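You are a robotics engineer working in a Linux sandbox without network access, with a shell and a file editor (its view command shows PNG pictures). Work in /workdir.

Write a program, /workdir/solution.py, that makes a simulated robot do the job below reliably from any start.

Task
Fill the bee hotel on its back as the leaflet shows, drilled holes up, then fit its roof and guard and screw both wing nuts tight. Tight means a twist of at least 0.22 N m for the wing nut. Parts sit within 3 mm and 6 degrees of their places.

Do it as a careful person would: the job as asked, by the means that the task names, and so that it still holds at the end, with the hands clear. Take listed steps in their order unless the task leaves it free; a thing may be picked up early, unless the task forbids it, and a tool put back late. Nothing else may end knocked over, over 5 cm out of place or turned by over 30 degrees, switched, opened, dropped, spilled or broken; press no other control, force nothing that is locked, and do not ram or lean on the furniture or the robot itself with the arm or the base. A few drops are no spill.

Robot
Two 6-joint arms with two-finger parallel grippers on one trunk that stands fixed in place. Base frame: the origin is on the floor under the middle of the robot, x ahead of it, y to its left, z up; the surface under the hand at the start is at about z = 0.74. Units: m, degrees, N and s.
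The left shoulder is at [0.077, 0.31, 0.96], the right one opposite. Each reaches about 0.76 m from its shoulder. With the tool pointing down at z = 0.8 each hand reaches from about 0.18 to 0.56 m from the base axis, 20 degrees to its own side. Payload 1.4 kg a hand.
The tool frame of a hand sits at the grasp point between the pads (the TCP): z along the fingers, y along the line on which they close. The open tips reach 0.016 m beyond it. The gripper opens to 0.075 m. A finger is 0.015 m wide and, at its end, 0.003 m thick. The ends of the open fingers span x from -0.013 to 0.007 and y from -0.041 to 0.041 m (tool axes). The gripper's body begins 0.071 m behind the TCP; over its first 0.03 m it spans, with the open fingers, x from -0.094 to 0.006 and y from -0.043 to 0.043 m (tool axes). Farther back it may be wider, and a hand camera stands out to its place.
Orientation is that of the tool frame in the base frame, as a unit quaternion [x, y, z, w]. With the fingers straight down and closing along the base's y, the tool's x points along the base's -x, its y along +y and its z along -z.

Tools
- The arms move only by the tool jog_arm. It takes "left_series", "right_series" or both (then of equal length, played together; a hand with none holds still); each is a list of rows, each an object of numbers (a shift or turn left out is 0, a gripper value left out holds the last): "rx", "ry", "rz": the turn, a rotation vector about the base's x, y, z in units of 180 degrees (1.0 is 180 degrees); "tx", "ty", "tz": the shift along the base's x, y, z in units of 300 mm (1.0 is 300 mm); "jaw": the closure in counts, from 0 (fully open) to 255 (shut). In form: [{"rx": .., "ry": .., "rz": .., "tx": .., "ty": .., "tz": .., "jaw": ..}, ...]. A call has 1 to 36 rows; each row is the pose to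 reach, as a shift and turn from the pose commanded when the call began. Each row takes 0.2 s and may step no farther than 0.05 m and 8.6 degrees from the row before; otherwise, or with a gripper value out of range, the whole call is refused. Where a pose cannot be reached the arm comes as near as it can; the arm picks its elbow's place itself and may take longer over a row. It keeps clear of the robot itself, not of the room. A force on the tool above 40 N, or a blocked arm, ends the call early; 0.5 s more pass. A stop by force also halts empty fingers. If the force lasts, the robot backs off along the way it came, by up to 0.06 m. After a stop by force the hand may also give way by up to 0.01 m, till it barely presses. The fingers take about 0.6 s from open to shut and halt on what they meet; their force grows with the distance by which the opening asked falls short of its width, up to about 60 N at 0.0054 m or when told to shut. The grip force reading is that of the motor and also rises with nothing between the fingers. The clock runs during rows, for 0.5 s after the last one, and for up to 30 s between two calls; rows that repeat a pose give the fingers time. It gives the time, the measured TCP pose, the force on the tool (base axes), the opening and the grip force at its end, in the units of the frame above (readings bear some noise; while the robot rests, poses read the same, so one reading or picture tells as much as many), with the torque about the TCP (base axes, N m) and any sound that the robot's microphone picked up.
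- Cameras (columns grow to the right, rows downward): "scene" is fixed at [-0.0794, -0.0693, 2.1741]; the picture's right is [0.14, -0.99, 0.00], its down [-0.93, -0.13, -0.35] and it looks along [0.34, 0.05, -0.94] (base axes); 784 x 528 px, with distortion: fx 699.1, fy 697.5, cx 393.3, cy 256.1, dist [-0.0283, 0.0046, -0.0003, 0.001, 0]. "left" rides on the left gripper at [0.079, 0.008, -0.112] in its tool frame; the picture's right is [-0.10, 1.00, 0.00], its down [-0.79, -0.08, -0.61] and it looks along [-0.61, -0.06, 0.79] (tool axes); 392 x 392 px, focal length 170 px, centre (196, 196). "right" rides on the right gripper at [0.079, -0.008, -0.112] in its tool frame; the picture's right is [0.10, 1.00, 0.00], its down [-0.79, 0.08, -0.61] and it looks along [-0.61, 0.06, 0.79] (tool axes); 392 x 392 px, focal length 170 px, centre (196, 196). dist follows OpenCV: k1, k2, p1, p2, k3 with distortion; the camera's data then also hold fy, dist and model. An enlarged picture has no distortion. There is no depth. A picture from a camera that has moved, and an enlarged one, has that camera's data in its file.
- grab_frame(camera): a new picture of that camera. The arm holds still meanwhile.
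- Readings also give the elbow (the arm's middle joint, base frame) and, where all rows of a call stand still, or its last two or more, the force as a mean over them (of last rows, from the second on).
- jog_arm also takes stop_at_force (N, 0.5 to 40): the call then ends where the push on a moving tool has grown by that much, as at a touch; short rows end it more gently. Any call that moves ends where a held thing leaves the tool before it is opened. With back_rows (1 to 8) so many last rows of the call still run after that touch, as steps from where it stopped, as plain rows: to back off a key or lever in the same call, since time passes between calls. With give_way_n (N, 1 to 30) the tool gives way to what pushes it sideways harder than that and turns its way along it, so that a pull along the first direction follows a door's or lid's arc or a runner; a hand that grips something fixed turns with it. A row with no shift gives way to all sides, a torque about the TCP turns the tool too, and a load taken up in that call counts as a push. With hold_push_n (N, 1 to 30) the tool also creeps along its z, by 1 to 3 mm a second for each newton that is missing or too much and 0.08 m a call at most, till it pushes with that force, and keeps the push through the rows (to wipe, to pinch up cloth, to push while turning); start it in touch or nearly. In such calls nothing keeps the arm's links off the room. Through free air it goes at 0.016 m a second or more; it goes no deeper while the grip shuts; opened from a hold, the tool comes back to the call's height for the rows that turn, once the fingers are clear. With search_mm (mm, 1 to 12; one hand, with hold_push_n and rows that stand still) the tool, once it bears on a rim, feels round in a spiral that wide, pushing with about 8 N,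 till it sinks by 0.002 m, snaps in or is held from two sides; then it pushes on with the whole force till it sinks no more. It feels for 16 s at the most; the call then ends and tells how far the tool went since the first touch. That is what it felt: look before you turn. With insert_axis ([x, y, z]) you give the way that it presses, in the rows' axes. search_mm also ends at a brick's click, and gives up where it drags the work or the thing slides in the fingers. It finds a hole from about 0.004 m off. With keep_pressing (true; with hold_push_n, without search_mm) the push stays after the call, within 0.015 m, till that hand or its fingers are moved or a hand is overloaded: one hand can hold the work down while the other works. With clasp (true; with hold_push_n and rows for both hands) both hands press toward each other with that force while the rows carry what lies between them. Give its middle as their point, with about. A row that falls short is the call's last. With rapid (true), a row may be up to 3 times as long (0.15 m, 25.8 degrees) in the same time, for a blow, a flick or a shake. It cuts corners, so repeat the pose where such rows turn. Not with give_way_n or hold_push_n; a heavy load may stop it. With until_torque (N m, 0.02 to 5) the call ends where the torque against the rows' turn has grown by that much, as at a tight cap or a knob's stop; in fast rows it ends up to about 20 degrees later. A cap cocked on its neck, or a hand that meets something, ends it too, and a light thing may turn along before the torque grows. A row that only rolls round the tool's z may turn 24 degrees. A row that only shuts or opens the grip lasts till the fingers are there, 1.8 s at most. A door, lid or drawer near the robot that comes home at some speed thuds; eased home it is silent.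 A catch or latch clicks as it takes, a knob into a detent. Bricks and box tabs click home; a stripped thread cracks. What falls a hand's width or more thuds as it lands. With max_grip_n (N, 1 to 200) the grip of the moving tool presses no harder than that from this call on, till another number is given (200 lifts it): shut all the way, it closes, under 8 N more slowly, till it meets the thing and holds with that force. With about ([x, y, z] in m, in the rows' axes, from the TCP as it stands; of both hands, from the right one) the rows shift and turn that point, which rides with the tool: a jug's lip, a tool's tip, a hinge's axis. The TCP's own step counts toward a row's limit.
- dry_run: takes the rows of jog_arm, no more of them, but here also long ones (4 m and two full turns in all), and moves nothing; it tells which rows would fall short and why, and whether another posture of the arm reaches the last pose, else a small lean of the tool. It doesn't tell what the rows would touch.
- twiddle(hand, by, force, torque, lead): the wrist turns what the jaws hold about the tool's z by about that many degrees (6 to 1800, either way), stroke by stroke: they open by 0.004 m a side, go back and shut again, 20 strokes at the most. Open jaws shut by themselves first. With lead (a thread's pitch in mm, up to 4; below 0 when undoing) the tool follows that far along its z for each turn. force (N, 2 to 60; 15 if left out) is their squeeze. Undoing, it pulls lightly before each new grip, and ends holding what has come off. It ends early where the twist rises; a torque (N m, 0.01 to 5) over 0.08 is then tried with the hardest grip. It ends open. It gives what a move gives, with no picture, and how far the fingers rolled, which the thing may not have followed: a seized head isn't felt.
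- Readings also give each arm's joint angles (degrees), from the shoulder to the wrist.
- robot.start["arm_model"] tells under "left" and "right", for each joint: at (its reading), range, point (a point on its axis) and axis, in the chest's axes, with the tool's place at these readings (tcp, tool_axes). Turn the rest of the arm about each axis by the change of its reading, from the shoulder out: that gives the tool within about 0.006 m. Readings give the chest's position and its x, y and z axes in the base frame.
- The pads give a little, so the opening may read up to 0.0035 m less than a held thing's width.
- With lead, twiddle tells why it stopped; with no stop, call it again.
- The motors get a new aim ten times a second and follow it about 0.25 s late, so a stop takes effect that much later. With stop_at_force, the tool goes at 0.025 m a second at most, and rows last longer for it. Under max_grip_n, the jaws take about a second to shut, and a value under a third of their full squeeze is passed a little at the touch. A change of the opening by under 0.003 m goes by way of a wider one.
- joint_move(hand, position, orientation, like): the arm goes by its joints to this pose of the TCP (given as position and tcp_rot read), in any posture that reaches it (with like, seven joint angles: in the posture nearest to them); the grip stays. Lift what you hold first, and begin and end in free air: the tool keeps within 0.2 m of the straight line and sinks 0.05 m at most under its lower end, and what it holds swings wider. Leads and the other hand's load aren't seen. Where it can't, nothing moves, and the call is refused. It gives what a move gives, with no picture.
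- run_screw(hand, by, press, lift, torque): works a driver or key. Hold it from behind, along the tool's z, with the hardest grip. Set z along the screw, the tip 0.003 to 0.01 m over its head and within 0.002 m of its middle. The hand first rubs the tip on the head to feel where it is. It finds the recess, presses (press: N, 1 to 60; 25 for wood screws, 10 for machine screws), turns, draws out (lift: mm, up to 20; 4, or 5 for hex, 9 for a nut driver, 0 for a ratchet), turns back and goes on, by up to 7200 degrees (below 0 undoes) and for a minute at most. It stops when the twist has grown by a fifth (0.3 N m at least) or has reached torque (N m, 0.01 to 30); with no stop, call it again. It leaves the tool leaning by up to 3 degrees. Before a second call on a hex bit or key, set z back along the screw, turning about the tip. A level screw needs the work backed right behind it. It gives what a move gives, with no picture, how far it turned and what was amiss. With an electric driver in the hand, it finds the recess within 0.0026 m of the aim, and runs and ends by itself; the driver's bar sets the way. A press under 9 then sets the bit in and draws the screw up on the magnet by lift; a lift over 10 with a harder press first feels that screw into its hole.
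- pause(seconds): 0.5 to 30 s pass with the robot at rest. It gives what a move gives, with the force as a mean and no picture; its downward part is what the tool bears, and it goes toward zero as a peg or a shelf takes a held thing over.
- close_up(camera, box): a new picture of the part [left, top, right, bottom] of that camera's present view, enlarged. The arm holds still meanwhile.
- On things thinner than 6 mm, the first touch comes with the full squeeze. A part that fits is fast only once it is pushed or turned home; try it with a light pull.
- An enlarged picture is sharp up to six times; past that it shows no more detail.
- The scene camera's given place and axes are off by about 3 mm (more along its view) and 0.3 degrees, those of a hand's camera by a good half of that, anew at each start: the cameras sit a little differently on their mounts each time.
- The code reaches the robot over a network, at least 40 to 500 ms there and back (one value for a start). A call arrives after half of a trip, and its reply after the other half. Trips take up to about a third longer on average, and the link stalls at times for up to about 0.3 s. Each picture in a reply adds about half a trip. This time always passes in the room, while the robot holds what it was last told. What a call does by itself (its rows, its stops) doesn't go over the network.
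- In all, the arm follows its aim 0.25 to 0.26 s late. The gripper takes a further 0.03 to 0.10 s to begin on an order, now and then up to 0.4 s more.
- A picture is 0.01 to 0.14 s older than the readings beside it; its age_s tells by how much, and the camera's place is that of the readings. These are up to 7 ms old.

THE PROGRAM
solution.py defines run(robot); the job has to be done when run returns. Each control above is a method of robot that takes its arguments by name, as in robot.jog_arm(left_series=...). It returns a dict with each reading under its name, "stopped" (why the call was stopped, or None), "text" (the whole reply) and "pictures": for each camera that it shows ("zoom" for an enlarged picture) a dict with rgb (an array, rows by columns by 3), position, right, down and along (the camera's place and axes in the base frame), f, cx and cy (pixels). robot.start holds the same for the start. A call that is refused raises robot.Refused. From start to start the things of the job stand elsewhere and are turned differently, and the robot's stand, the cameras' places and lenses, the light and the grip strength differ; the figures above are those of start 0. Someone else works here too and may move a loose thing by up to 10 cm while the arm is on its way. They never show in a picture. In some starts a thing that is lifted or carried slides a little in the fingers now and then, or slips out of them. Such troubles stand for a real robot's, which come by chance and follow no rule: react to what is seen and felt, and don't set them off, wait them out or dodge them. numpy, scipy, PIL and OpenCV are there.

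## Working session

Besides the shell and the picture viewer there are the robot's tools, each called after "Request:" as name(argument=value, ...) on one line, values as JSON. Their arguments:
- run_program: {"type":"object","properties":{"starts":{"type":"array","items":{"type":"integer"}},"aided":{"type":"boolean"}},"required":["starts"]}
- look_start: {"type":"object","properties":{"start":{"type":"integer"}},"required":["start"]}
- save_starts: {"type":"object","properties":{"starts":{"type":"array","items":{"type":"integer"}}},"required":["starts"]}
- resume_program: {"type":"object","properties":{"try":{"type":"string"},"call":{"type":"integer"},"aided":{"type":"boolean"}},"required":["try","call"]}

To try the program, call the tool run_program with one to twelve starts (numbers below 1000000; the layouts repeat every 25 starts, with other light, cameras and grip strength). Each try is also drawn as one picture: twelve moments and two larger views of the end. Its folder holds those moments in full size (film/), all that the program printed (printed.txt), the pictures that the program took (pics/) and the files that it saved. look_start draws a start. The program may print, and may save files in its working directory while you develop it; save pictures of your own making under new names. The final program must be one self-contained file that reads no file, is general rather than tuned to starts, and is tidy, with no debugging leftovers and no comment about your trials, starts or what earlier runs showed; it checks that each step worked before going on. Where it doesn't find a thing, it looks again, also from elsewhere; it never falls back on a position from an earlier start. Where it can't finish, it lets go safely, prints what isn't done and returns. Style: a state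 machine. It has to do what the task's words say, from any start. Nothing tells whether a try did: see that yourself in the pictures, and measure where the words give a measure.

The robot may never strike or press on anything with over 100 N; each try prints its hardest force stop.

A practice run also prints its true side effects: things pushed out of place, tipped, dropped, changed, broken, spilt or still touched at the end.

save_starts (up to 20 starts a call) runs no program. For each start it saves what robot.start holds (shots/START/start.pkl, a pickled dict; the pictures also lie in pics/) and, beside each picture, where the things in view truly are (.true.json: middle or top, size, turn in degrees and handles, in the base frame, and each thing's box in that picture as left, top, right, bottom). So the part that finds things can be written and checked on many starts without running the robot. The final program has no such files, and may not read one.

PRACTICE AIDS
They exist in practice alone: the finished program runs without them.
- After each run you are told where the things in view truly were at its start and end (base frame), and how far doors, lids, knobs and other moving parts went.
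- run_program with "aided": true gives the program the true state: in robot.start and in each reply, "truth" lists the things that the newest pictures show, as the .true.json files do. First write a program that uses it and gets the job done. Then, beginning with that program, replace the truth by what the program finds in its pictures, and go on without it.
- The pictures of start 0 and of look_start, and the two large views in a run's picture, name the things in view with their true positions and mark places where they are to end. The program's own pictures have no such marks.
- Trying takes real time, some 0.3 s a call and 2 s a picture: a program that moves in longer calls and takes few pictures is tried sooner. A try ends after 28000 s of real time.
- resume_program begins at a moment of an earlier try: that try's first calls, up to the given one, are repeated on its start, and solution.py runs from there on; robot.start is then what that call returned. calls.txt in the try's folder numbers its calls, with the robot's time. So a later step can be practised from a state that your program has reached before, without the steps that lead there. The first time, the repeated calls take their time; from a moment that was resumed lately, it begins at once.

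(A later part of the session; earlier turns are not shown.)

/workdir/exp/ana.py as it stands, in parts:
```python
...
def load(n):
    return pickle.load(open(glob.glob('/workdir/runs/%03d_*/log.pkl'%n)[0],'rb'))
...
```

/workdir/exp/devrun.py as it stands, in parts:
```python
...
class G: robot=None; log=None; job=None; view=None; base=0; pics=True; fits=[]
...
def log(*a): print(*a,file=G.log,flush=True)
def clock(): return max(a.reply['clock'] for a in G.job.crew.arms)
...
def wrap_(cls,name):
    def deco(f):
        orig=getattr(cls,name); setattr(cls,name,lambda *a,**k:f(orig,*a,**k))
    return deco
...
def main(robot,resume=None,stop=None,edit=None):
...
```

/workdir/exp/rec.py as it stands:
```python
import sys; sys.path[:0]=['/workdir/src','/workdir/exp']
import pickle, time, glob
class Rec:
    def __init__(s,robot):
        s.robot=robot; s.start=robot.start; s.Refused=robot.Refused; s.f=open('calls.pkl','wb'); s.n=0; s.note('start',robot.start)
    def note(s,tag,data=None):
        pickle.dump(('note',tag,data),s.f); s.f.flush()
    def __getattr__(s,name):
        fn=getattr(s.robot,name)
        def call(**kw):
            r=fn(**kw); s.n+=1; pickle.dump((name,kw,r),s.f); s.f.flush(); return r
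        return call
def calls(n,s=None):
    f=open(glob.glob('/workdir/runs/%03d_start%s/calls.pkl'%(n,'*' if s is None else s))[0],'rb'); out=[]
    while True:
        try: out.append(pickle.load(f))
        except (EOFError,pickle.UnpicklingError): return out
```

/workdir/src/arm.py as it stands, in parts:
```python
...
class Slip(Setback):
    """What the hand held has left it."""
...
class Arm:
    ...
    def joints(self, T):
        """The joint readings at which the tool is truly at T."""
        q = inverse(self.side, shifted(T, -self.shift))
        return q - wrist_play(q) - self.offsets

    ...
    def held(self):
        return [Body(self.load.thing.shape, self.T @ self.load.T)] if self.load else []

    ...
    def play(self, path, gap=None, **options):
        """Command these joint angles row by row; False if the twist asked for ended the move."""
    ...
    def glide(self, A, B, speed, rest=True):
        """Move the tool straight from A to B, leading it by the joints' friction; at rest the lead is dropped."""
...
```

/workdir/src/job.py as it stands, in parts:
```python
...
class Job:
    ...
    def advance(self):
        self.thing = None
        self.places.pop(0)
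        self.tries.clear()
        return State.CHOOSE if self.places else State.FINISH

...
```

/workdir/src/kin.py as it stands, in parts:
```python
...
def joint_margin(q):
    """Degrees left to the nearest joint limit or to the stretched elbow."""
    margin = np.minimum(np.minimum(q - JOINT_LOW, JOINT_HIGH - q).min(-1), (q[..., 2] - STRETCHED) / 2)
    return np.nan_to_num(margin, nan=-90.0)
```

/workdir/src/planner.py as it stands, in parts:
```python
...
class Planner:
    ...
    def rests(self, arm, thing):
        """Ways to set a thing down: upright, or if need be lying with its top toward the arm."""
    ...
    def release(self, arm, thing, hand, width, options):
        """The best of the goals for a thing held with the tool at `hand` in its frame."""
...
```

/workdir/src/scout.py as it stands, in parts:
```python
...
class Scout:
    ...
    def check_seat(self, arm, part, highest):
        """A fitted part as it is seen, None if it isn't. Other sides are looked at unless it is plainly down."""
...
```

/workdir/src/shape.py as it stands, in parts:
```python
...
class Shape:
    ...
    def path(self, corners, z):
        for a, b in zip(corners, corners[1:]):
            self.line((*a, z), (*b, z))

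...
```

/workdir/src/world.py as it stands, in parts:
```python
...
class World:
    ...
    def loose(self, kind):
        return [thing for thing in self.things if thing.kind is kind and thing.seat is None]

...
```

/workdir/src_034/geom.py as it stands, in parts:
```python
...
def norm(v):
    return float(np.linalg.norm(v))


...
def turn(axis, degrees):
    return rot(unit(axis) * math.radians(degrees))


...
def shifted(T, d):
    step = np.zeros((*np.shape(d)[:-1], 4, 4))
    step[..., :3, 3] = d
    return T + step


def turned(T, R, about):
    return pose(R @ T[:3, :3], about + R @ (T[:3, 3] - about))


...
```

```bash
cd /workdir; cat exp/devrun.py; cat src/scout.py
```

```text
# development wrapper: logs, overlays, state pickles, resume
import os; os.environ['OMP_NUM_THREADS']='1'; os.environ['OPENBLAS_NUM_THREADS']='1'
import sys; sys.path[:0]=['/workdir/src','/workdir/exp']
import pickle,time,glob,fcntl,traceback,functools
import job as J, scout as S, handle as H, kinds as K, arm as A, find as F, planner as P, fit as FT
from job import *
from rec import Rec,calls
cv2.setNumThreads(1); np.set_printoptions(precision=1,suppress=True,linewidth=200)
KINDS={k.name:k for k in vars(K).values() if isinstance(k,Kind)}
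OBJ={('kind',n):k for n,k in KINDS.items()}; OBJ.update({('shape',n):k.shape for n,k in KINDS.items()}); OBJ.update({('place',i):p for i,p in enumerate(PLACES)})
IDS={id(o):k for k,o in OBJ.items()}
class Pk(pickle.Pickler):
    def persistent_id(s,o): return ('robot',0) if o is G.robot else IDS.get(id(o))
class Up(pickle.Unpickler):
    def persistent_load(s,k): return G.robot if k[0]=='robot' else OBJ[tuple(k)]
class G: robot=None; log=None; job=None; view=None; base=0; pics=True; fits=[]
def mm(d): return np.round(d*np.repeat([1000,57.3],3),1)
def log(*a): print(*a,file=G.log,flush=True)
def clock(): return max(a.reply['clock'] for a in G.job.crew.arms)
def ncall(): return G.base+G.robot.n
def draw(v,bodies,others=(),scale=1.5,col=(0,255,255)):
    im=cv2.resize(v.rgb,None,fx=scale,fy=scale,interpolation=cv2.INTER_CUBIC)
    for b in bodies:
        try: Pt,_,_=visible_edges(v,b,[o for o in others if o is not b])
        except Exception: continue
        for u in v.project(apply(b.T,Pt)): cv2.circle(im,(int((u[0]+.5)*scale*16-8),int((u[1]+.5)*scale*16-8)),12,col,-1,cv2.LINE_AA,4)
    return im
def snap(tag,v,bodies,others=()):
    if G.pics: cv2.imwrite('ov/%04d_%s.jpg'%(ncall(),tag),draw(v,bodies,others)[...,::-1],[1,88])
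def where(t): return '%s (%.3f %.3f %.3f) yaw %.0f tilt %.0f'%(t.kind.name,*t.middle,heading(t.T[:,0]),angle_between(t.T[:3,2],Z))
def wrap_(cls,name):
    def deco(f):
        orig=getattr(cls,name); setattr(cls,name,lambda *a,**k:f(orig,*a,**k))
    return deco
@wrap_(Arm,'view')
def _(o,s,d): G.view=o(s,d); return G.view
def _fit(*a,**k): f=FT.fit_edges(*a,**k); G.fits.append(f); G.fits=G.fits[-80:]; return f
S.fit_edges=_fit
@wrap_(Scout,'glance')
def _(o,s,arm,t):
    T=t.T; r=o(s,arm,t); f=G.fits[-1]; log('    glance',ncall(),'q%.2f'%f.quality,mm(difference(f.T,T))); snap('glance',G.view,[f],s.world.solids(t)); return r
@wrap_(Scout,'hotel_in')
def _(o,s,*a): f=o(s,*a); G.fits.append(f); return f
@wrap_(Scout,'see_hotel')
def _(o,s,arm):
    t=s.world.landmark(); T=t.T; r=o(s,arm); f=G.fits[-1]; G.hotel='hotel %d q%.2f %s'%(ncall(),f.quality,mm(difference(f.T,T)))
    if not arm.load or not r: log('    '+G.hotel)
    snap('hotel',G.view,[f],s.world.solids(t)+arm.held()); return r
@wrap_(Scout,'see_load')
def _(o,s,arm,beside=()):
    T=arm.load.gripped; G.fits=[]; r=o(s,arm,beside); b=arm.held()[0]; rel=G.job.release; e=''; ff=min(G.fits,key=lambda f:norm(difference(f.T,b.T)))
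    for v in beside: snap('side',v,[b],s.world.solids()+[arm.body])
    if rel is not None and rel.place:
        c=s.world.one(CASE).T; foot=b.middle-b.T[:3,2]*np.sign(b.T[2,2])*b.shape.half[2]; want=apply(rel.place.T,b.shape.middle*(1,1,0))
        e='foot %s'%((apply(inv(c),foot)-want)*1000)
    log('   ',getattr(G,'hotel',''),'%s q%.2f'%('both' if beside else 'load',ff.quality),mm(difference(arm.load.T,T)),'SLID' if r else '',e); G.hotel=''; snap('load',G.view,[b],s.world.solids()); return r
@wrap_(Scout,'side_views')
def _(o,s,arm):
    n=ncall(); G.fits=[]; r=o(s,arm); c=s.world.landmark()
    if G.fits: f=G.fits[-1]; log('    side q%.2f'%f.quality,mm(difference(f.T,c.T)),'across %.2f'%abs(unit(G.view.eye-arm.T[:3,3])@arm.T[:3,1]))
    else: log('    side NONE')
    return r
@wrap_(Scout,'see_part')
def _(o,s,v,t,*a):
    f=o(s,v,t,*a); log('    part',ncall(),'q%.2f'%f.quality,mm(difference(f.T,t.T))); snap('part',G.view,[f],s.world.solids(t)); return f
@wrap_(Scout,'see_hooked')
def _(o,s,vs,t):
    f=o(s,vs,t); log('    hooked',ncall(),'q%.2f'%f.quality,mm(difference(f.T,t.T))); G.hooked=(vs,f); return f
@wrap_(Finder,'again')
def _(o,s,t,*a):
    f=o(s,t,*a); log('    again',ncall(),'q%.2f'%f.quality,len(s.views),mm(np.r_[f.middle-t.middle,difference(f.T,t.T)[3:]]))
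    for k,v in enumerate(s.views[:3] if len(s.views)<9 else []): snap('again%d'%k,v,[f])
    return f
@wrap_(Scout,'add')
def _(o,s,finder,w,*a):
    before=list(s.world.things); t0=time.process_time(); o(s,finder,w,*a)
    log('    found',', '.join('%s(%.3f %.3f t%.0f q%.2f)'%(t.kind.name.split()[-1],*t.middle[:2],angle_between(t.T[:3,2],Z),t.quality) for t in s.world.things if t not in before or t.kind in FIXED[2:] and len(finder.views)>9),'missing',{k.name:n for k,n in s.world.missing(w).items()},'%.0fs'%(time.process_time()-t0))
    if G.pics:
        p=finder.plan(TRAY+.03); im=np.clip((p.colour.astype(np.float32)**2-.02)*300,0,255).astype(np.uint8)
        for t in s.world.known():
            for u in ((apply(t.T,t.shape.points)[:,:2]-p.low)/p.cell).astype(int): cv2.circle(im,(int(u[1]),int(u[0])),0,(0,255,255))
        cv2.imwrite('ov/%04d_plan.jpg'%ncall(),im[::-1,::-1,::-1])
_cal=S.calibrate
def cal(f):
    r=_cal(f)
    if len({x.arm for x in f})>1: log('    calib',r[1],*[(a.side,a.offsets,a.shift*1000) for a in G.job.crew.arms])
    return r
S.calibrate=cal
@wrap_(Job,'plan')
def _(o,s,things):
    t0=time.process_time(); t=o(s,things)
    if t is None: log('    plan NONE')
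    elif s.state is State.INSPECT or t.thing is not s.thing:
        rel=t.release; log('    plan',t.arm.side[0],where(t.thing),'r%.2f lean %.0f skew %.0f gap %.0f ->'%(norm((t.thing.middle-ARM_BASE[t.arm.side])[:2]),lean_of(t.T),math.degrees(norm(difference(t.hand,t.grip.T)[3:])),t.gap*1e3),'place' if rel.place else 'spot (%.2f %.2f) yaw %.0f tilt %.0f'%(*rel.T[:2,3],heading(rel.T[:,0]),angle_between(rel.T[:3,2],Z)),'lean %.0f cost %.1f %.1fs'%(lean_of(rel.T@t.grip.T),t.cost,time.process_time()-t0))
    return t
@wrap_(Handler,'grasp')
def _(o,s,t):
    e=mm(difference(t.arm.T,t.T))
    try: o(s,t)
    finally: log('    grasp',ncall(),e,'gap %.1f of %.1f'%(t.arm.gap*1e3,t.grip.width*1e3),'sag',t.arm.sag)
@wrap_(Handler,'lower')
def _(o,s,arm,place,line,top,goal):
    G.trace=[]; G.line=(line,goal)
    try: r=o(s,arm,place,line,top,goal)
    finally: G.line=None
    log('    lower',ncall(),'goal %.0f'%(goal*1e3),'ok' if r else 'STUCK',' '.join(G.trace)); return r
G.line=None
for nm in ('glide','wiggle'):
    def mk(nm):
        def f(o,s,*a,**k):
            o(s,*a,**k)
            if G.line:
                line,goal=G.line; c=G.job.world.one(CASE).T; b=s.load.thing.shape; pt=np.r_[b.middle[:2],b.middle[2]-b.half[2]*np.sign((s.T@s.load.T)[2,2])]
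                d=c[:3,:3].T@(apply(s.T@s.load.T,pt)-apply(line(goal)@s.load.T,pt))*1000; G.trace.append('%s(%.1f %.1f %.0f)'%('w' if nm=='wiggle' else '',d[0],d[1],d[2]+goal*1000))
        return f
    wrap_(Arm,nm)(mk(nm))
@wrap_(Handler,'centre')
def _(o,s,log_,off): log('    centre',ncall(),off*1000); o(s,log_,off); log('    centred',ncall())
_nestle=Handler.nestle
def nestle(arm,T,side):
    if G.line: G.trace.append('N%+d'%side)
    _nestle(arm,T,side)
    if G.line: G.trace.append('[%.0f]'%((arm.T-G.line[0](0))[2,3]*1000))
Handler.nestle=staticmethod(nestle)
@wrap_(Arm,'jump')
def _(o,s,q): T=s.T; o(s,q); log('    jump',ncall(),s.side,mm(difference(s.T,T)) if s.stops or ncall()>3 else '')
@wrap_(Handler,'tighten')
def _(o,s,arm):
    q=arm.q[5]; n=ncall(); G.tw=[]; r=o(s,arm); log('    tighten',n,r,'q6 %.0f -> %.0f'%(q,arm.q[5]),' '.join(G.tw)); G.tw=None; return r
G.tw=None
@wrap_(Arm,'push')
def _(o,s,f,t=0.0):
    o(s,f,t)
    if G.tw is not None and t: G.tw.append('%.2f'%(MIRROR[s.side]*(s.aim-s.sag-s.q)[5]*STIFFNESS[5]))
@wrap_(Arm,'read')
def _(o,s,r):
    o(s,r)
    if G.log and r is not G.robot.start:
        for l in r['text'].split('\n'):
            if any(w in l for w in ('sound','heard','stopped','out of reach')): log('      !',ncall(),l[:170])
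@wrap_(Job,'setback')
def _(o,s,t): log('  SETBACK',ncall(),type(t).__name__,t); return o(s,t)
@wrap_(Finder,'sole')
def _(o,s,*a): hold_lock(s); return o(s,*a)
G.lock=None
def hold_lock(finder):
    if not G.pics: return
    if len(finder.views)>9 and G.lock is None: G.lock=open('/tmp/lock%d'%(os.getpid()%2),'w'); fcntl.flock(G.lock,fcntl.LOCK_EX)
class Stop(Exception): pass
def load_state(name,n):
    return Up(open('/workdir/runs/%s/st/%04d.pkl'%(name,n),'rb')).load()
def upgrade(j):
    for a in j.crew.arms: a.__dict__.setdefault('stops',0); a.__dict__.setdefault('synced',0)
    j.crew.__dict__.setdefault('helper',None); j.planner.__dict__.setdefault('covered',None)
    if j.world.one(BENCH) and not j.world.one(COUNTER): j.world.things.append(Thing(COUNTER,levelled(j.world.one(BENCH).T,TABLE)))
def main(robot,resume=None,stop=None,edit=None):
    G.robot=Rec(robot); G.log=open('log.txt','w'); os.makedirs('ov',exist_ok=True); os.makedirs('st',exist_ok=True)
    if resume: G.job=load_state(*resume); G.base=resume[1]; upgrade(G.job)
    else: G.job=Job(G.robot)
    if edit: edit(G.job)
    last=[None]
    def enter(name):
        def f(o,s):
            if G.lock: G.lock.close(); G.lock=None
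            if last[0]!=ncall(): last[0]=ncall(); Pk(open('st/%04d.pkl'%ncall(),'wb')).dump(s)
            if name!='choose' or True: log('%s %d t%.0f cpu%.0f #%d'%(name.upper(),ncall(),clock(),time.process_time(),len(PLACES)-len(s.places)))
            if stop and stop(s) or os.path.exists('/workdir/STOP') or os.path.exists('STOP'): raise Stop
            return o(s)
        return f
    for st in State:
        if st is not State.END: wrap_(Job,st.name.lower())(enter(st.name.lower()))
    try: G.job.run()
    except Stop: print('stopped')
    except Exception: log(traceback.format_exc()); print(traceback.format_exc()[-500:])
from calib import *
from planner import *

PARK, STILL = (0.22, 60, 0, 1.12), 6
CASE_STATIONS = [(0.32, -35, 5, 1.08), (0.34, -25, 20, 1.1), (0.28, -50, 12, 1.1)]
CALIBRATION_VIEWS = [(0.27, 15, -25, -60), (0.3, 35, -20, 45), (0.26, 10, 0, 0), (0.32, 40, 0, 0), (0.3, 35, 20, -45),
                     (0.27, 15, 25, 60)]
SURVEY_STATIONS = ([(0.15, azimuth, 10, 1.09) for azimuth in (40, 5, -30, -62)]
                   + [(0.31, azimuth, 10, 1.07) for azimuth in (-50, -20, 10, 35)]
                   + [(0.39, azimuth, 27, 1.04) for azimuth in (15, -10, -35)])
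TILES = [(0, 0, 196, 196), (98, 0, 294, 196), (196, 0, 392, 196)]
SIGHTS = np.array([Z] + [turn(Z, way) @ turn(Y, slant) @ Z for slant in (18, 35, 50) for way in range(0, 360, 30)])
HOTEL_LEVELS = tuple(TABLE + vec(FLOOR, PEG_TOP, RIM - 0.001, RIM + GUARD_PLATE))
PLAUSIBLE, SURE = 0.5, 0.62


class Crew:
    """The two arms, of which one works while the other is parked, or comes over as a helper to look."""

    def __init__(self, robot, world):
        self.world, self.arms = world, [Arm(robot, side) for side in ARM_BASE]
        self.active = self.helper = None

    def idle(self):
        return next(arm for arm in self.arms if arm is not self.active)

    def busy(self):
        """The working hand and its load, as things in the other arm's way."""
        return [Thing(WRIST, self.active.T), *(Thing(self.active.load.thing.kind, body.T) for body in self.active.held())]

    def send(self, arm, q, rest=0, gap=None):
        arm.sync(sum(each.stops for each in self.arms))
        way = self.world.route(arm, q, gap, self.busy() if arm is self.helper else ())
        if way is None:
            raise Setback("there is no free way for the arm")
        arm.travel(way, rest, gap)

    def summon(self, q):
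        self.helper = self.idle()
        self.send(self.helper, q, STILL)

    def dismiss(self):
        if self.helper is not None:
            self.send(self.helper, self.helper.station(*PARK))
        self.helper = None

    def nearest(self, point):
        return min(self.arms, key=lambda arm: norm(point - ARM_BASE[arm.side]) - 0.05 * (arm is self.active))

    def go(self, arm, q, rest=0, gap=None):
        self.dismiss()
        if self.active is not arm:
            self.park()
        self.active = arm
        self.send(arm, q, rest, gap)

    def park(self):
        if self.active is not None:
            self.go(self.active, self.active.station(*PARK))
        self.active = None


def viewpoints(world, arm, body, distance, count, axis=None, more=()):
    """Joint angles from which the camera sees the body well, each from another side; the first looks along the axis."""
    azimuth = heading(body.middle - ARM_BASE[arm.side])
    turns = np.array([turn(turn(Z, azimuth) @ X, side) @ tool_axes(azimuth, lean, roll)
                      for lean in range(0, 61, 10) for side in (-25, 0, 25) for roll in (-50, 0, 50)])
    right, down, along = np.moveaxis(-SIGHTS @ turns @ arm.camera[:3, :3], -1, 0)
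    which, sight = np.nonzero((np.abs(right) < 0.45 * along) & (np.abs(down + 0.58 * along) < 0.22 * along))
    which, sight, further = np.tile(which, 4), np.tile(sight, 4), np.repeat([0, 0.04, 0.09, 0.16], len(which))
    eyes = body.middle + SIGHTS[sight] * (distance + further)[:, None]
    hands = shifted(np.array([pose(R) for R in turns])[which], eyes - turns[which] @ arm.camera[:3, 3])
    q, probes = arm.joints(hands), apply(body.T, some(body.shape.points, 24))
    others = [other for other in (*world.solids(), *more) if other is not body]
    hidden = np.array([np.any([other.hides(body.middle + distance * way, probes, 0) for other in others
                               if norm(other.middle - body.middle) < other.shape.radius + 0.1] or [probes[:, 0] < 0], 0).mean()
                       for way in SIGHTS])
    cost = 14 * further + 5 * hidden[sight] + excess(-joint_margin(q), -10, 6) + np.abs(q - arm.q).max(1) / 90
    cost += stretch(q)
    cost[(joint_margin(q) < 3) | (lowest(hands, arm.spheres()) < UNSEEN_TOP + 0.012)] = np.inf
    usable = np.flatnonzero(np.isfinite(cost))
    if len(usable):
        cost[usable[gaps(hands[usable], arm.spheres()[::3], [*world.without(), *more]).min(1) < 0.025]] = np.inf
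    chosen, wish = [], 0 if axis is None else 12 * (1 - np.abs(SIGHTS[sight] @ axis))
    while len(chosen) < count and np.isfinite(cost).any():
        best = np.argmin(cost + (0 if chosen else wish))
        if more and world.route(arm, q[best], more=more) is None:
            cost[sight == sight[best]] = np.inf
            continue
        chosen.append(q[best])
        cost += 40 * (SIGHTS[sight] @ SIGHTS[sight[best]] - math.cos(math.radians(36))).clip(0)
    return chosen


def case_in(view, expected=()):
    """The empty case, wherever the picture shows it in the middle of the table; the arm may still be uncalibrated."""
    def fitted(guess):
        prior = spread(0.02, 0.012, 3, 5)
        return fit_edges([view], CASE.shape, guess, prior, 0.004, start=fit_edges([view], CASE.shape, guess, prior, 0.009).T)
< truncated lines 275-287 >
...g, height):
    """Whether the thing's end face at this height has small dark spots."""
    x, y = np.meshgrid(*[np.arange(-0.025, 0.025, 0.001)] * 2)
    pixels = view.project(apply(thing.T, np.stack([x, y, 0 * x + height], -1))).astype(np.float32)
    face = cv2.remap(view.rgb.mean(2).astype(np.float32), pixels, None, cv2.INTER_LINEAR) + 3
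    inside = thing.shape.distance(np.stack([x.ravel(), y.ravel(), np.full(x.size, LENGTH / 2)], 1)) < -0.003
    return (face < 0.7 * cv2.morphologyEx(face, cv2.MORPH_CLOSE, np.ones((11, 11)))).ravel()[inside].mean() > 0.04


class Scout:
    """Takes the pictures and keeps the world up to date with them."""

    def __init__(self, crew):
        self.crew, self.world, self.surveys, self.dismissed = crew, crew.world, 0, []

    def sightings(self, arm):
        for station in CASE_STATIONS:
            self.crew.go(arm, arm.station(*station), STILL)
            first = case_in(arm.look())
            if first.quality > PLAUSIBLE:
                break
        else:
            raise Setback("the case is not in sight")
        found, case = [], Body(CASE.shape, first.T)
        for aspect in CALIBRATION_VIEWS:
            q = viewpoint(arm, case.middle, *aspect)
            if q is not None:
                self.crew.go(arm, q, STILL)
                view = arm.look(case.middle, 0.3)
                fit = case_in(view, [case.T])
                if fit.quality > 0.68:
                    found.append(Sighting(arm, view, fit))
                    case.T = calibrate(found)[0]
        return found

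    def calibrate(self):
        """Learn both arms' errors from pictures of the case."""
        found = [sighting for arm in self.crew.arms for sighting in self.sightings(arm)]
        found = max(([s for s in found if s.case[:3, 0] @ one.case[:3, 0] > 0.97] for one in found), key=len, default=[])
        case, misfits = calibrate(found) if found else (None, [])
        if any(sum(s.arm is arm and misfit < 2.5 for s, misfit in zip(found, misfits)) < 4 for arm in self.crew.arms):
            raise Setback("the pictures of the case disagree")
        self.world.things.append(Thing(CASE, case))

    def survey(self, wanted):
        """Look over the whole table, each time from other places, and find the fixtures and the loose things anew."""
        world, views = self.world, []
        self.dismissed = self.dismissed if self.surveys % 2 else []
        change = vec(0.02, 7, 0, -0.015) * (0, 1, -1)[self.surveys % 3]
        self.surveys += 1
        for arm in sorted(self.crew.arms, key=lambda arm: arm is not self.crew.active):
            for station in SURVEY_STATIONS:
                self.crew.go(arm, arm.station(*(station + change)), STILL, FULL_GAP)
                views += [arm.crop(tile) for tile in TILES]
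        finder = Finder(views)
        kept = FIXED if len(world.hotel()) > 1 else (TRUNK,)
        world.things = [thing for thing in world.things if thing.kind in kept] + world.hotel()
        self.find_hotel(finder)
        for kind in (BENCH, LEAFLET, BOARD):
            if world.one(kind) is None:
                found = finder.sole(kind, world.known())
                if found is None or found.quality < 0.25:
                    raise Setback(f"the {kind.name} is not in sight")
                world.things += [found, Thing(COUNTER, levelled(found.T, TABLE))] if kind is BENCH else [found]
        self.gather(finder, wanted)

    def gather(self, finder, wanted):
        """Add the missing things that the pictures show on the table or the hotel, then look closely at other specks."""
        world, middle = self.world, self.world.one(CASE).middle[:2]
        self.add(finder, wanted)
        for thing in world.loose(GUARD) + world.loose(ROOF):
            if thing.quality < SURE and not self.inspect(self.crew.nearest(thing.middle), thing):
                world.forget(thing)
        if world.missing(wanted) and len(world.hotel()) > 1:
            self.add(Finder(finder.views, middle - 0.13, middle + 0.13), wanted, HOTEL_LEVELS)
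        looks = 2 + sum(world.missing(wanted).values())
        for point in finder.specks(world.known()) if world.missing(wanted) else ():
            explained = any(thing.distance(point[None])[0] < 0.0085 for thing in world.known())
            explained |= any(norm((point - speck)[:2]) < 0.015 for speck in self.dismissed)
            if looks and world.missing(wanted) and not explained:
                looks, count = looks - 1, len(world.things)
                self.add(self.pictures(self.crew.nearest(point), Body(NUT.shape, pose(p=point)), 3, 0.13), wanted)
                self.dismissed += [point] * (len(world.things) == count)

    def add(self, finder, wanted, supports=(TABLE, TRAY)):
        """Add what the pictures show of the things that are still missing."""
        world = self.world
        for kind in (GUARD, ROOF):
            found = finder.sole(kind, world.known(), 8) if world.missing(wanted)[kind] and TABLE in supports else None
            if found is not None and found.quality > 0.35:
                world.things.append(found)
        small = {kind: count for kind, count in world.missing(wanted).items() if kind not in (GUARD, ROOF)}
        world.things += finder.small(small, world.known(), supports)

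    def pictures(self, arm, body, count, size, axis=None):
        views = []
        for q in viewpoints(self.world, arm, body, 0.165 + 0.4 * size, count, axis):
            self.crew.go(arm, q, STILL)
            views.append(arm.look(body.middle, size))
        return Finder(views, body.middle[:2] - size / 2, body.middle[:2] + size / 2)

    def search(self, body, wanted):
        """Look for the missing things around the place where one was last."""
        self.gather(self.pictures(self.crew.nearest(body.middle), body, 4, 2 * body.shape.radius + 0.25), wanted)

    def inspect(self, arm, thing):
        """Look closely at a loose thing, and at which end is drilled; False if it isn't there."""
        axis = thing.T[:3, 2].copy()
        finder = self.pictures(arm, thing, 2, 2 * thing.shape.radius + 0.05, axis if abs(axis[2]) < 0.5 else None)
        found = finder.again(thing, self.world.known(thing))
        if found.quality < PLAUSIBLE:
            return False
        thing.T, thing.quality = found.T, 1.0
        if thing.kind in DRILLED:
            facing = [unit(view.eye - thing.middle) @ thing.T[:3, 2] for view in finder.views]
            k = np.argmax(np.abs(facing))
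            if abs(facing[k]) < 0.35:
                raise Setback(f"no end of the {thing.kind.name} was in view")
            if shows_holes(finder.views[k], thing, LENGTH * (facing[k] > 0)) != (facing[k] > 0):
                thing.T = thing.T @ END_OVER_END
        return True

    def find_hotel(self, finder):
        landmark = self.world.landmark()
        found = finder.again(landmark, self.world.known(*self.world.hotel()), self.world.hotel())
        if found.quality > 0.4:
            self.world.move(landmark, found.T)
        return found.quality > 0.4

    def search_hotel(self, arm):
        if not self.find_hotel(self.pictures(arm, self.world.landmark(), 3, 0.45)):
            raise Setback("the case is not in sight")

    def glance(self, arm, thing):
        """Correct a loose thing's pose from where the hand is; False if it isn't there."""
        view, others = arm.look(thing.middle, 2 * thing.shape.radius + 0.03), self.world.solids(thing)
        prior = spread(0.005, 0.0012, 0.8, 4, pivot=thing.middle - thing.T[:3, 3])
        fit = fit_edges([view], thing.shape, thing.T, prior, 0.002, others, sweep(view, thing, others, 0.008))
        if fit.quality > PLAUSIBLE:
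            self.world.move(thing, fit.T)
        return fit.quality > PLAUSIBLE

    def hotel_in(self, view, more):
        landmark = self.world.landmark()
        guess = Body(landmark.shape, landmark.T if landmark.tilted else levelled(landmark.T, landmark.support))
        others, prior = self.world.solids(landmark) + more, spread(0.008, 0.003, 0.6, 2)

        def fitted(start):
            rough = fit_edges([view], guess.shape, guess.T, prior, 0.004, others, start)
            return fit_edges([view], guess.shape, guess.T, prior, 0.002, others, rough.T)

        return max(fitted(guess.T), fitted(sweep(view, guess, others, 0.012)), key=lambda fit: fit.quality)

    def see_hotel(self, arm):
        """Correct the hotel's pose from where the hand is; False if it isn't there."""
        landmark = self.world.landmark()
        fit = self.hotel_in(arm.look(landmark.middle, 0.25), arm.held())
        if fit.quality > PLAUSIBLE:
            self.world.move(landmark, fit.T)
        return fit.quality > PLAUSIBLE

    def side_views(self, arm):
        """The other arm's picture of the load over the hotel, if it gets one. The hotel in it tells where it was taken."""
        crew, landmark, busy = self.crew, self.world.landmark(), self.crew.busy()
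        helper, views = crew.idle(), []
        for q in viewpoints(self.world, helper, busy[-1], 0.25, 1, arm.T[:3, 1], busy):
            try:
                crew.summon(q)
            except Setback as trouble:
                print(f"no view from the side: {trouble}")
                break
            view = helper.look((landmark.middle + 2 * busy[-1].middle) / 3, 0.26)
            fit = self.hotel_in(view, [arm.body, busy[-1]])
            view.T = landmark.T @ inv(fit.T) @ view.T
            views += [view] * (fit.quality > PLAUSIBLE)
        crew.dismiss()
        return views

    def see_load(self, arm, beside=()):
        """Measure how the load lies in the fingers; True if it has slid.

        The hand's own camera sees a slide poorly: without a view from the side it has to fit clearly better."""
        load, body = arm.load, arm.held()[0]
        views, others = [arm.look(body.middle, 2.3 * body.shape.radius + 0.01), *beside], self.world.solids() + [arm.body]
        pivot, slack = -arm.T[:3, :3] @ load.gripped[:3, 3], [0] + [0.001] * len(beside)

        def fitted(hold, give):
            skew = 0.6 * len(views)
            prior = spread((0.001 * give, 0.0015), 0.001 * give, (skew, 0.7 * give * len(views)), skew, arm.T[:3, :3], pivot)
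            fit = fit_edges(views, body.shape, arm.T @ hold, prior, 0.002 + 0.001 * give, others, slack=slack)
            return fit_edges(views, body.shape, arm.T @ hold, prior, 0.0015, others, fit.T, slack)

        down = arm.T[:3, :3].T @ -Z * (1, 0, 1)
        holds = [load.gripped @ pose(turn(Z, spin)) for spin in (0, -11, 11, -22, 22)[:5 if load.thing.kind is NUT else 1]]
        fits = [fitted(hold, 1) for hold in holds]
        k = np.argmax([fit.quality - 0.06 * bool(k) for k, fit in enumerate(fits)])
        still = fits[k]
        slid = max((fitted(pose(turn(Y, tilt), depth * down) @ holds[k], 3) for depth in (0, 0.005, 0.01)
                    for tilt in (0, -7, 7, -14, 14)[:5 if beside else 3]), key=lambda fit: fit.quality)
        margin = 0.01 if beside else 0.2 if load.thing.kind in DIVIDERS else 0.07
        best = slid if slid.quality > max(still.quality + margin, PLAUSIBLE) else still
        load.T = inv(arm.T) @ best.T
        if beside and best.quality > PLAUSIBLE:
            load.gripped = load.T
        return best is slid

    def see_part(self, view, part):
        """The best match for a fitted part at or above its seat; a nut may be at any turn, and cocked on its stud."""
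        others, reach = self.world.solids(part), 0.003 if part.kind is LOG else 0.002

        def worth(fit):
            return fit.quality - 4 * abs(fit.middle[2] - part.middle[2])

        def best(steps, turns, prior, way=Z):
            starts = [shifted(part.T, step * way) @ turned(np.eye(4), R, part.shape.middle) for step in steps for R in turns]
            return max((fit_edges([view], part.shape, start, prior, reach, others) for start in starts), key=worth)

        if part.kind is not NUT:
            found = [best((0, 0.005, 0.01, 0.015, 0.02, 0.026), [UPRIGHT], spread(0.001, 0.003, 1.5, 1))]
            if part.kind is LOG:
                along = self.world.one(CASE).T[:3, 0]
                found.append(best(np.linspace(-0.006, 0.006, 5), [UPRIGHT], spread(0.003, 0.0005, 0.3, 1), along))
            return max(found, key=worth)
        spins = [turn(Z, spin) for spin in range(0, 180, 15)]
        found = best((0.001, 0.005, 0.009, 0.013), spins, spread(0.001, 0.003, 1.5, 8))
        if found.quality < 0.55:
            tilts = [spin @ turn(axis, 20) for spin in spins for axis in (X, -X, Y, -Y)]
            cocked = best((0.005, 0.009), tilts, spread(0.0015, 0.003, 5, 8))
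            found = cocked if cocked.quality > found.quality + 0.08 else found
        return found

    def see_hooked(self, views, pipe):
        """The best match for a pipe that has caught on top of its peg and leans away from there."""
        peg, others = vec(*pipe.middle[:2], TABLE + PEG_TOP), self.world.solids(pipe)

        def fitted(start, reach):
            prior = spread(0.005, 0.004, 8, 1, pivot=peg - start[:3, 3])
            return fit_edges(views, pipe.shape, start, prior, reach, others, slack=reach / 4)

        rough = [fitted(pose(turn(turn(Z, way) @ X, tilt), peg - depth * Z), 0.007)
                 for tilt, depth in ((12, 0.002), (24, 0.003), (36, 0.005), (48, 0.002)) for way in range(0, 360, 20)]
        rough.sort(key=lambda fit: -fit.quality)
        return max((fitted(fitted(fit.T, 0.007).T, 0.003) for fit in rough[:8]), key=lambda fit: fit.quality)

    def check_seat(self, arm, part, highest):
        """A fitted part as it is seen, None if it isn't. Other sides are looked at unless it is plainly down."""
        def down(fit):
            return fit.middle[2] - part.middle[2] <= highest

        found, views, least = [], [], 0.9 * PLAUSIBLE
        arm.play([arm.aim] * 3)
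        near = self.see_hotel(arm)
        if not near:
            self.search_hotel(arm)
        for q in [None] * near + viewpoints(self.world, arm, part, 0.2 + part.shape.radius, 3 - near):
            if q is not None:
                self.crew.go(arm, q, STILL)
                before = part.T
                if not self.see_hotel(arm):
                    continue
                for earlier in (*views, *found):
                    earlier.T = part.T @ inv(before) @ earlier.T
            views.append(arm.look(part.middle, 2.3 * part.shape.radius + (0.02 if q is None else 0.04)))
            found.append(self.see_part(views[-1], part))
            if found[-1].quality > (least if part.kind is NUT else 0.6) and down(found[-1]):
                return found[-1]
        if part.kind in PIPES and views:
            found.append(self.see_hooked(views, part))
        found = [fit for fit in found if fit.quality > least]
        return max(found, key=lambda fit: fit.quality + 0.1 * down(fit), default=None)
```

```bash
cd /workdir; cat > exp/inject2.py <<'E'
from devrun import *
START=int(os.getcwd().split('start')[-1])
MODE={204:'nut',229:'nut',210:'nut',207:'nut',215:'nut',211:'cane',236:'cane',203:'roof',205:'table',206:'table2',208:'holder',209:'holder2'}[START]
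done=set()
@wrap_(Job,'choose')
def _(o,s):
    if 'cut' not in done:
        done.add('cut'); s.places=[PLACES[k] for k in {'nut':(17,18),'cane':(2,),'roof':(15,)}.get(MODE,(0,1))]
    return o(s)
if MODE=='nut':
    @wrap_(Job,'screw')
    def _(o,s):
        seen=s.scout.check_seat(s.crew.active,s.thing,H.ON_STUD); log('    nut seen',seen is not None)
        return s.advance()
if MODE=='cane':
    @wrap_(Job,'plan')
    def _(o,s,things):
        c=s.world.loose(CANE)
        if not things and c: things=[max(c,key=lambda t:min(norm((t.middle-b)[:2]) for b in ARM_BASE.values()))] if 'far' not in done else [G.far] if G.far in c else None
        if things and 'far' not in done: done.add('far'); G.far=things[0]
        return o(s,things)
if MODE[:3] in ('tab','hol'):
    @wrap_(Job,'carry')
    def _(o,s):
        arm=s.crew.active; kind=SHORT_DIVIDER if MODE[-1]=='2' else LONG_DIVIDER
        if s.thing.kind is kind and 'drop' not in done:
            done.add('drop')
            if MODE[:3]=='tab':
                rel=s.planner.release(arm,s.thing,inv(arm.load.T),arm.load.width,[s.planner.rests(arm,s.thing)])
                T=shifted(rel.T@inv(arm.load.T),0.03*Z); s.crew.go(arm,arm.joints(T))
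            b=arm.held()[0]; opts=[turned(arm.T,turn(b.T[:3,0],a),arm.T[:3,3]) for a in (30,-30)]
            T=max(opts,key=lambda T:joint_margin(arm.joints(T))); arm.glide(arm.T,T,0.05)
            arm.play([arm.aim]*8,0.075); log('    INJECT drop'); raise Slip('dropped on purpose')
        return o(s)
E
cat > solution.py <<'E'
import sys; sys.path[:0]=['/workdir/exp']
from inject2 import *
def run(robot): main(robot, stop=lambda j:clock()>900)
E
rm -rf src_035; cp -r src src_035; free -m; df -h /workdir | tail -1; ls runs | tail -3
```

```text
               total        used        free      shared  buff/cache   available
Mem:            3984         423        3154          13         688        3561
Swap:              0           0           0
/dev/vda        252G   23G   60G  28% /
034_start63
034_start65
034_start95
```

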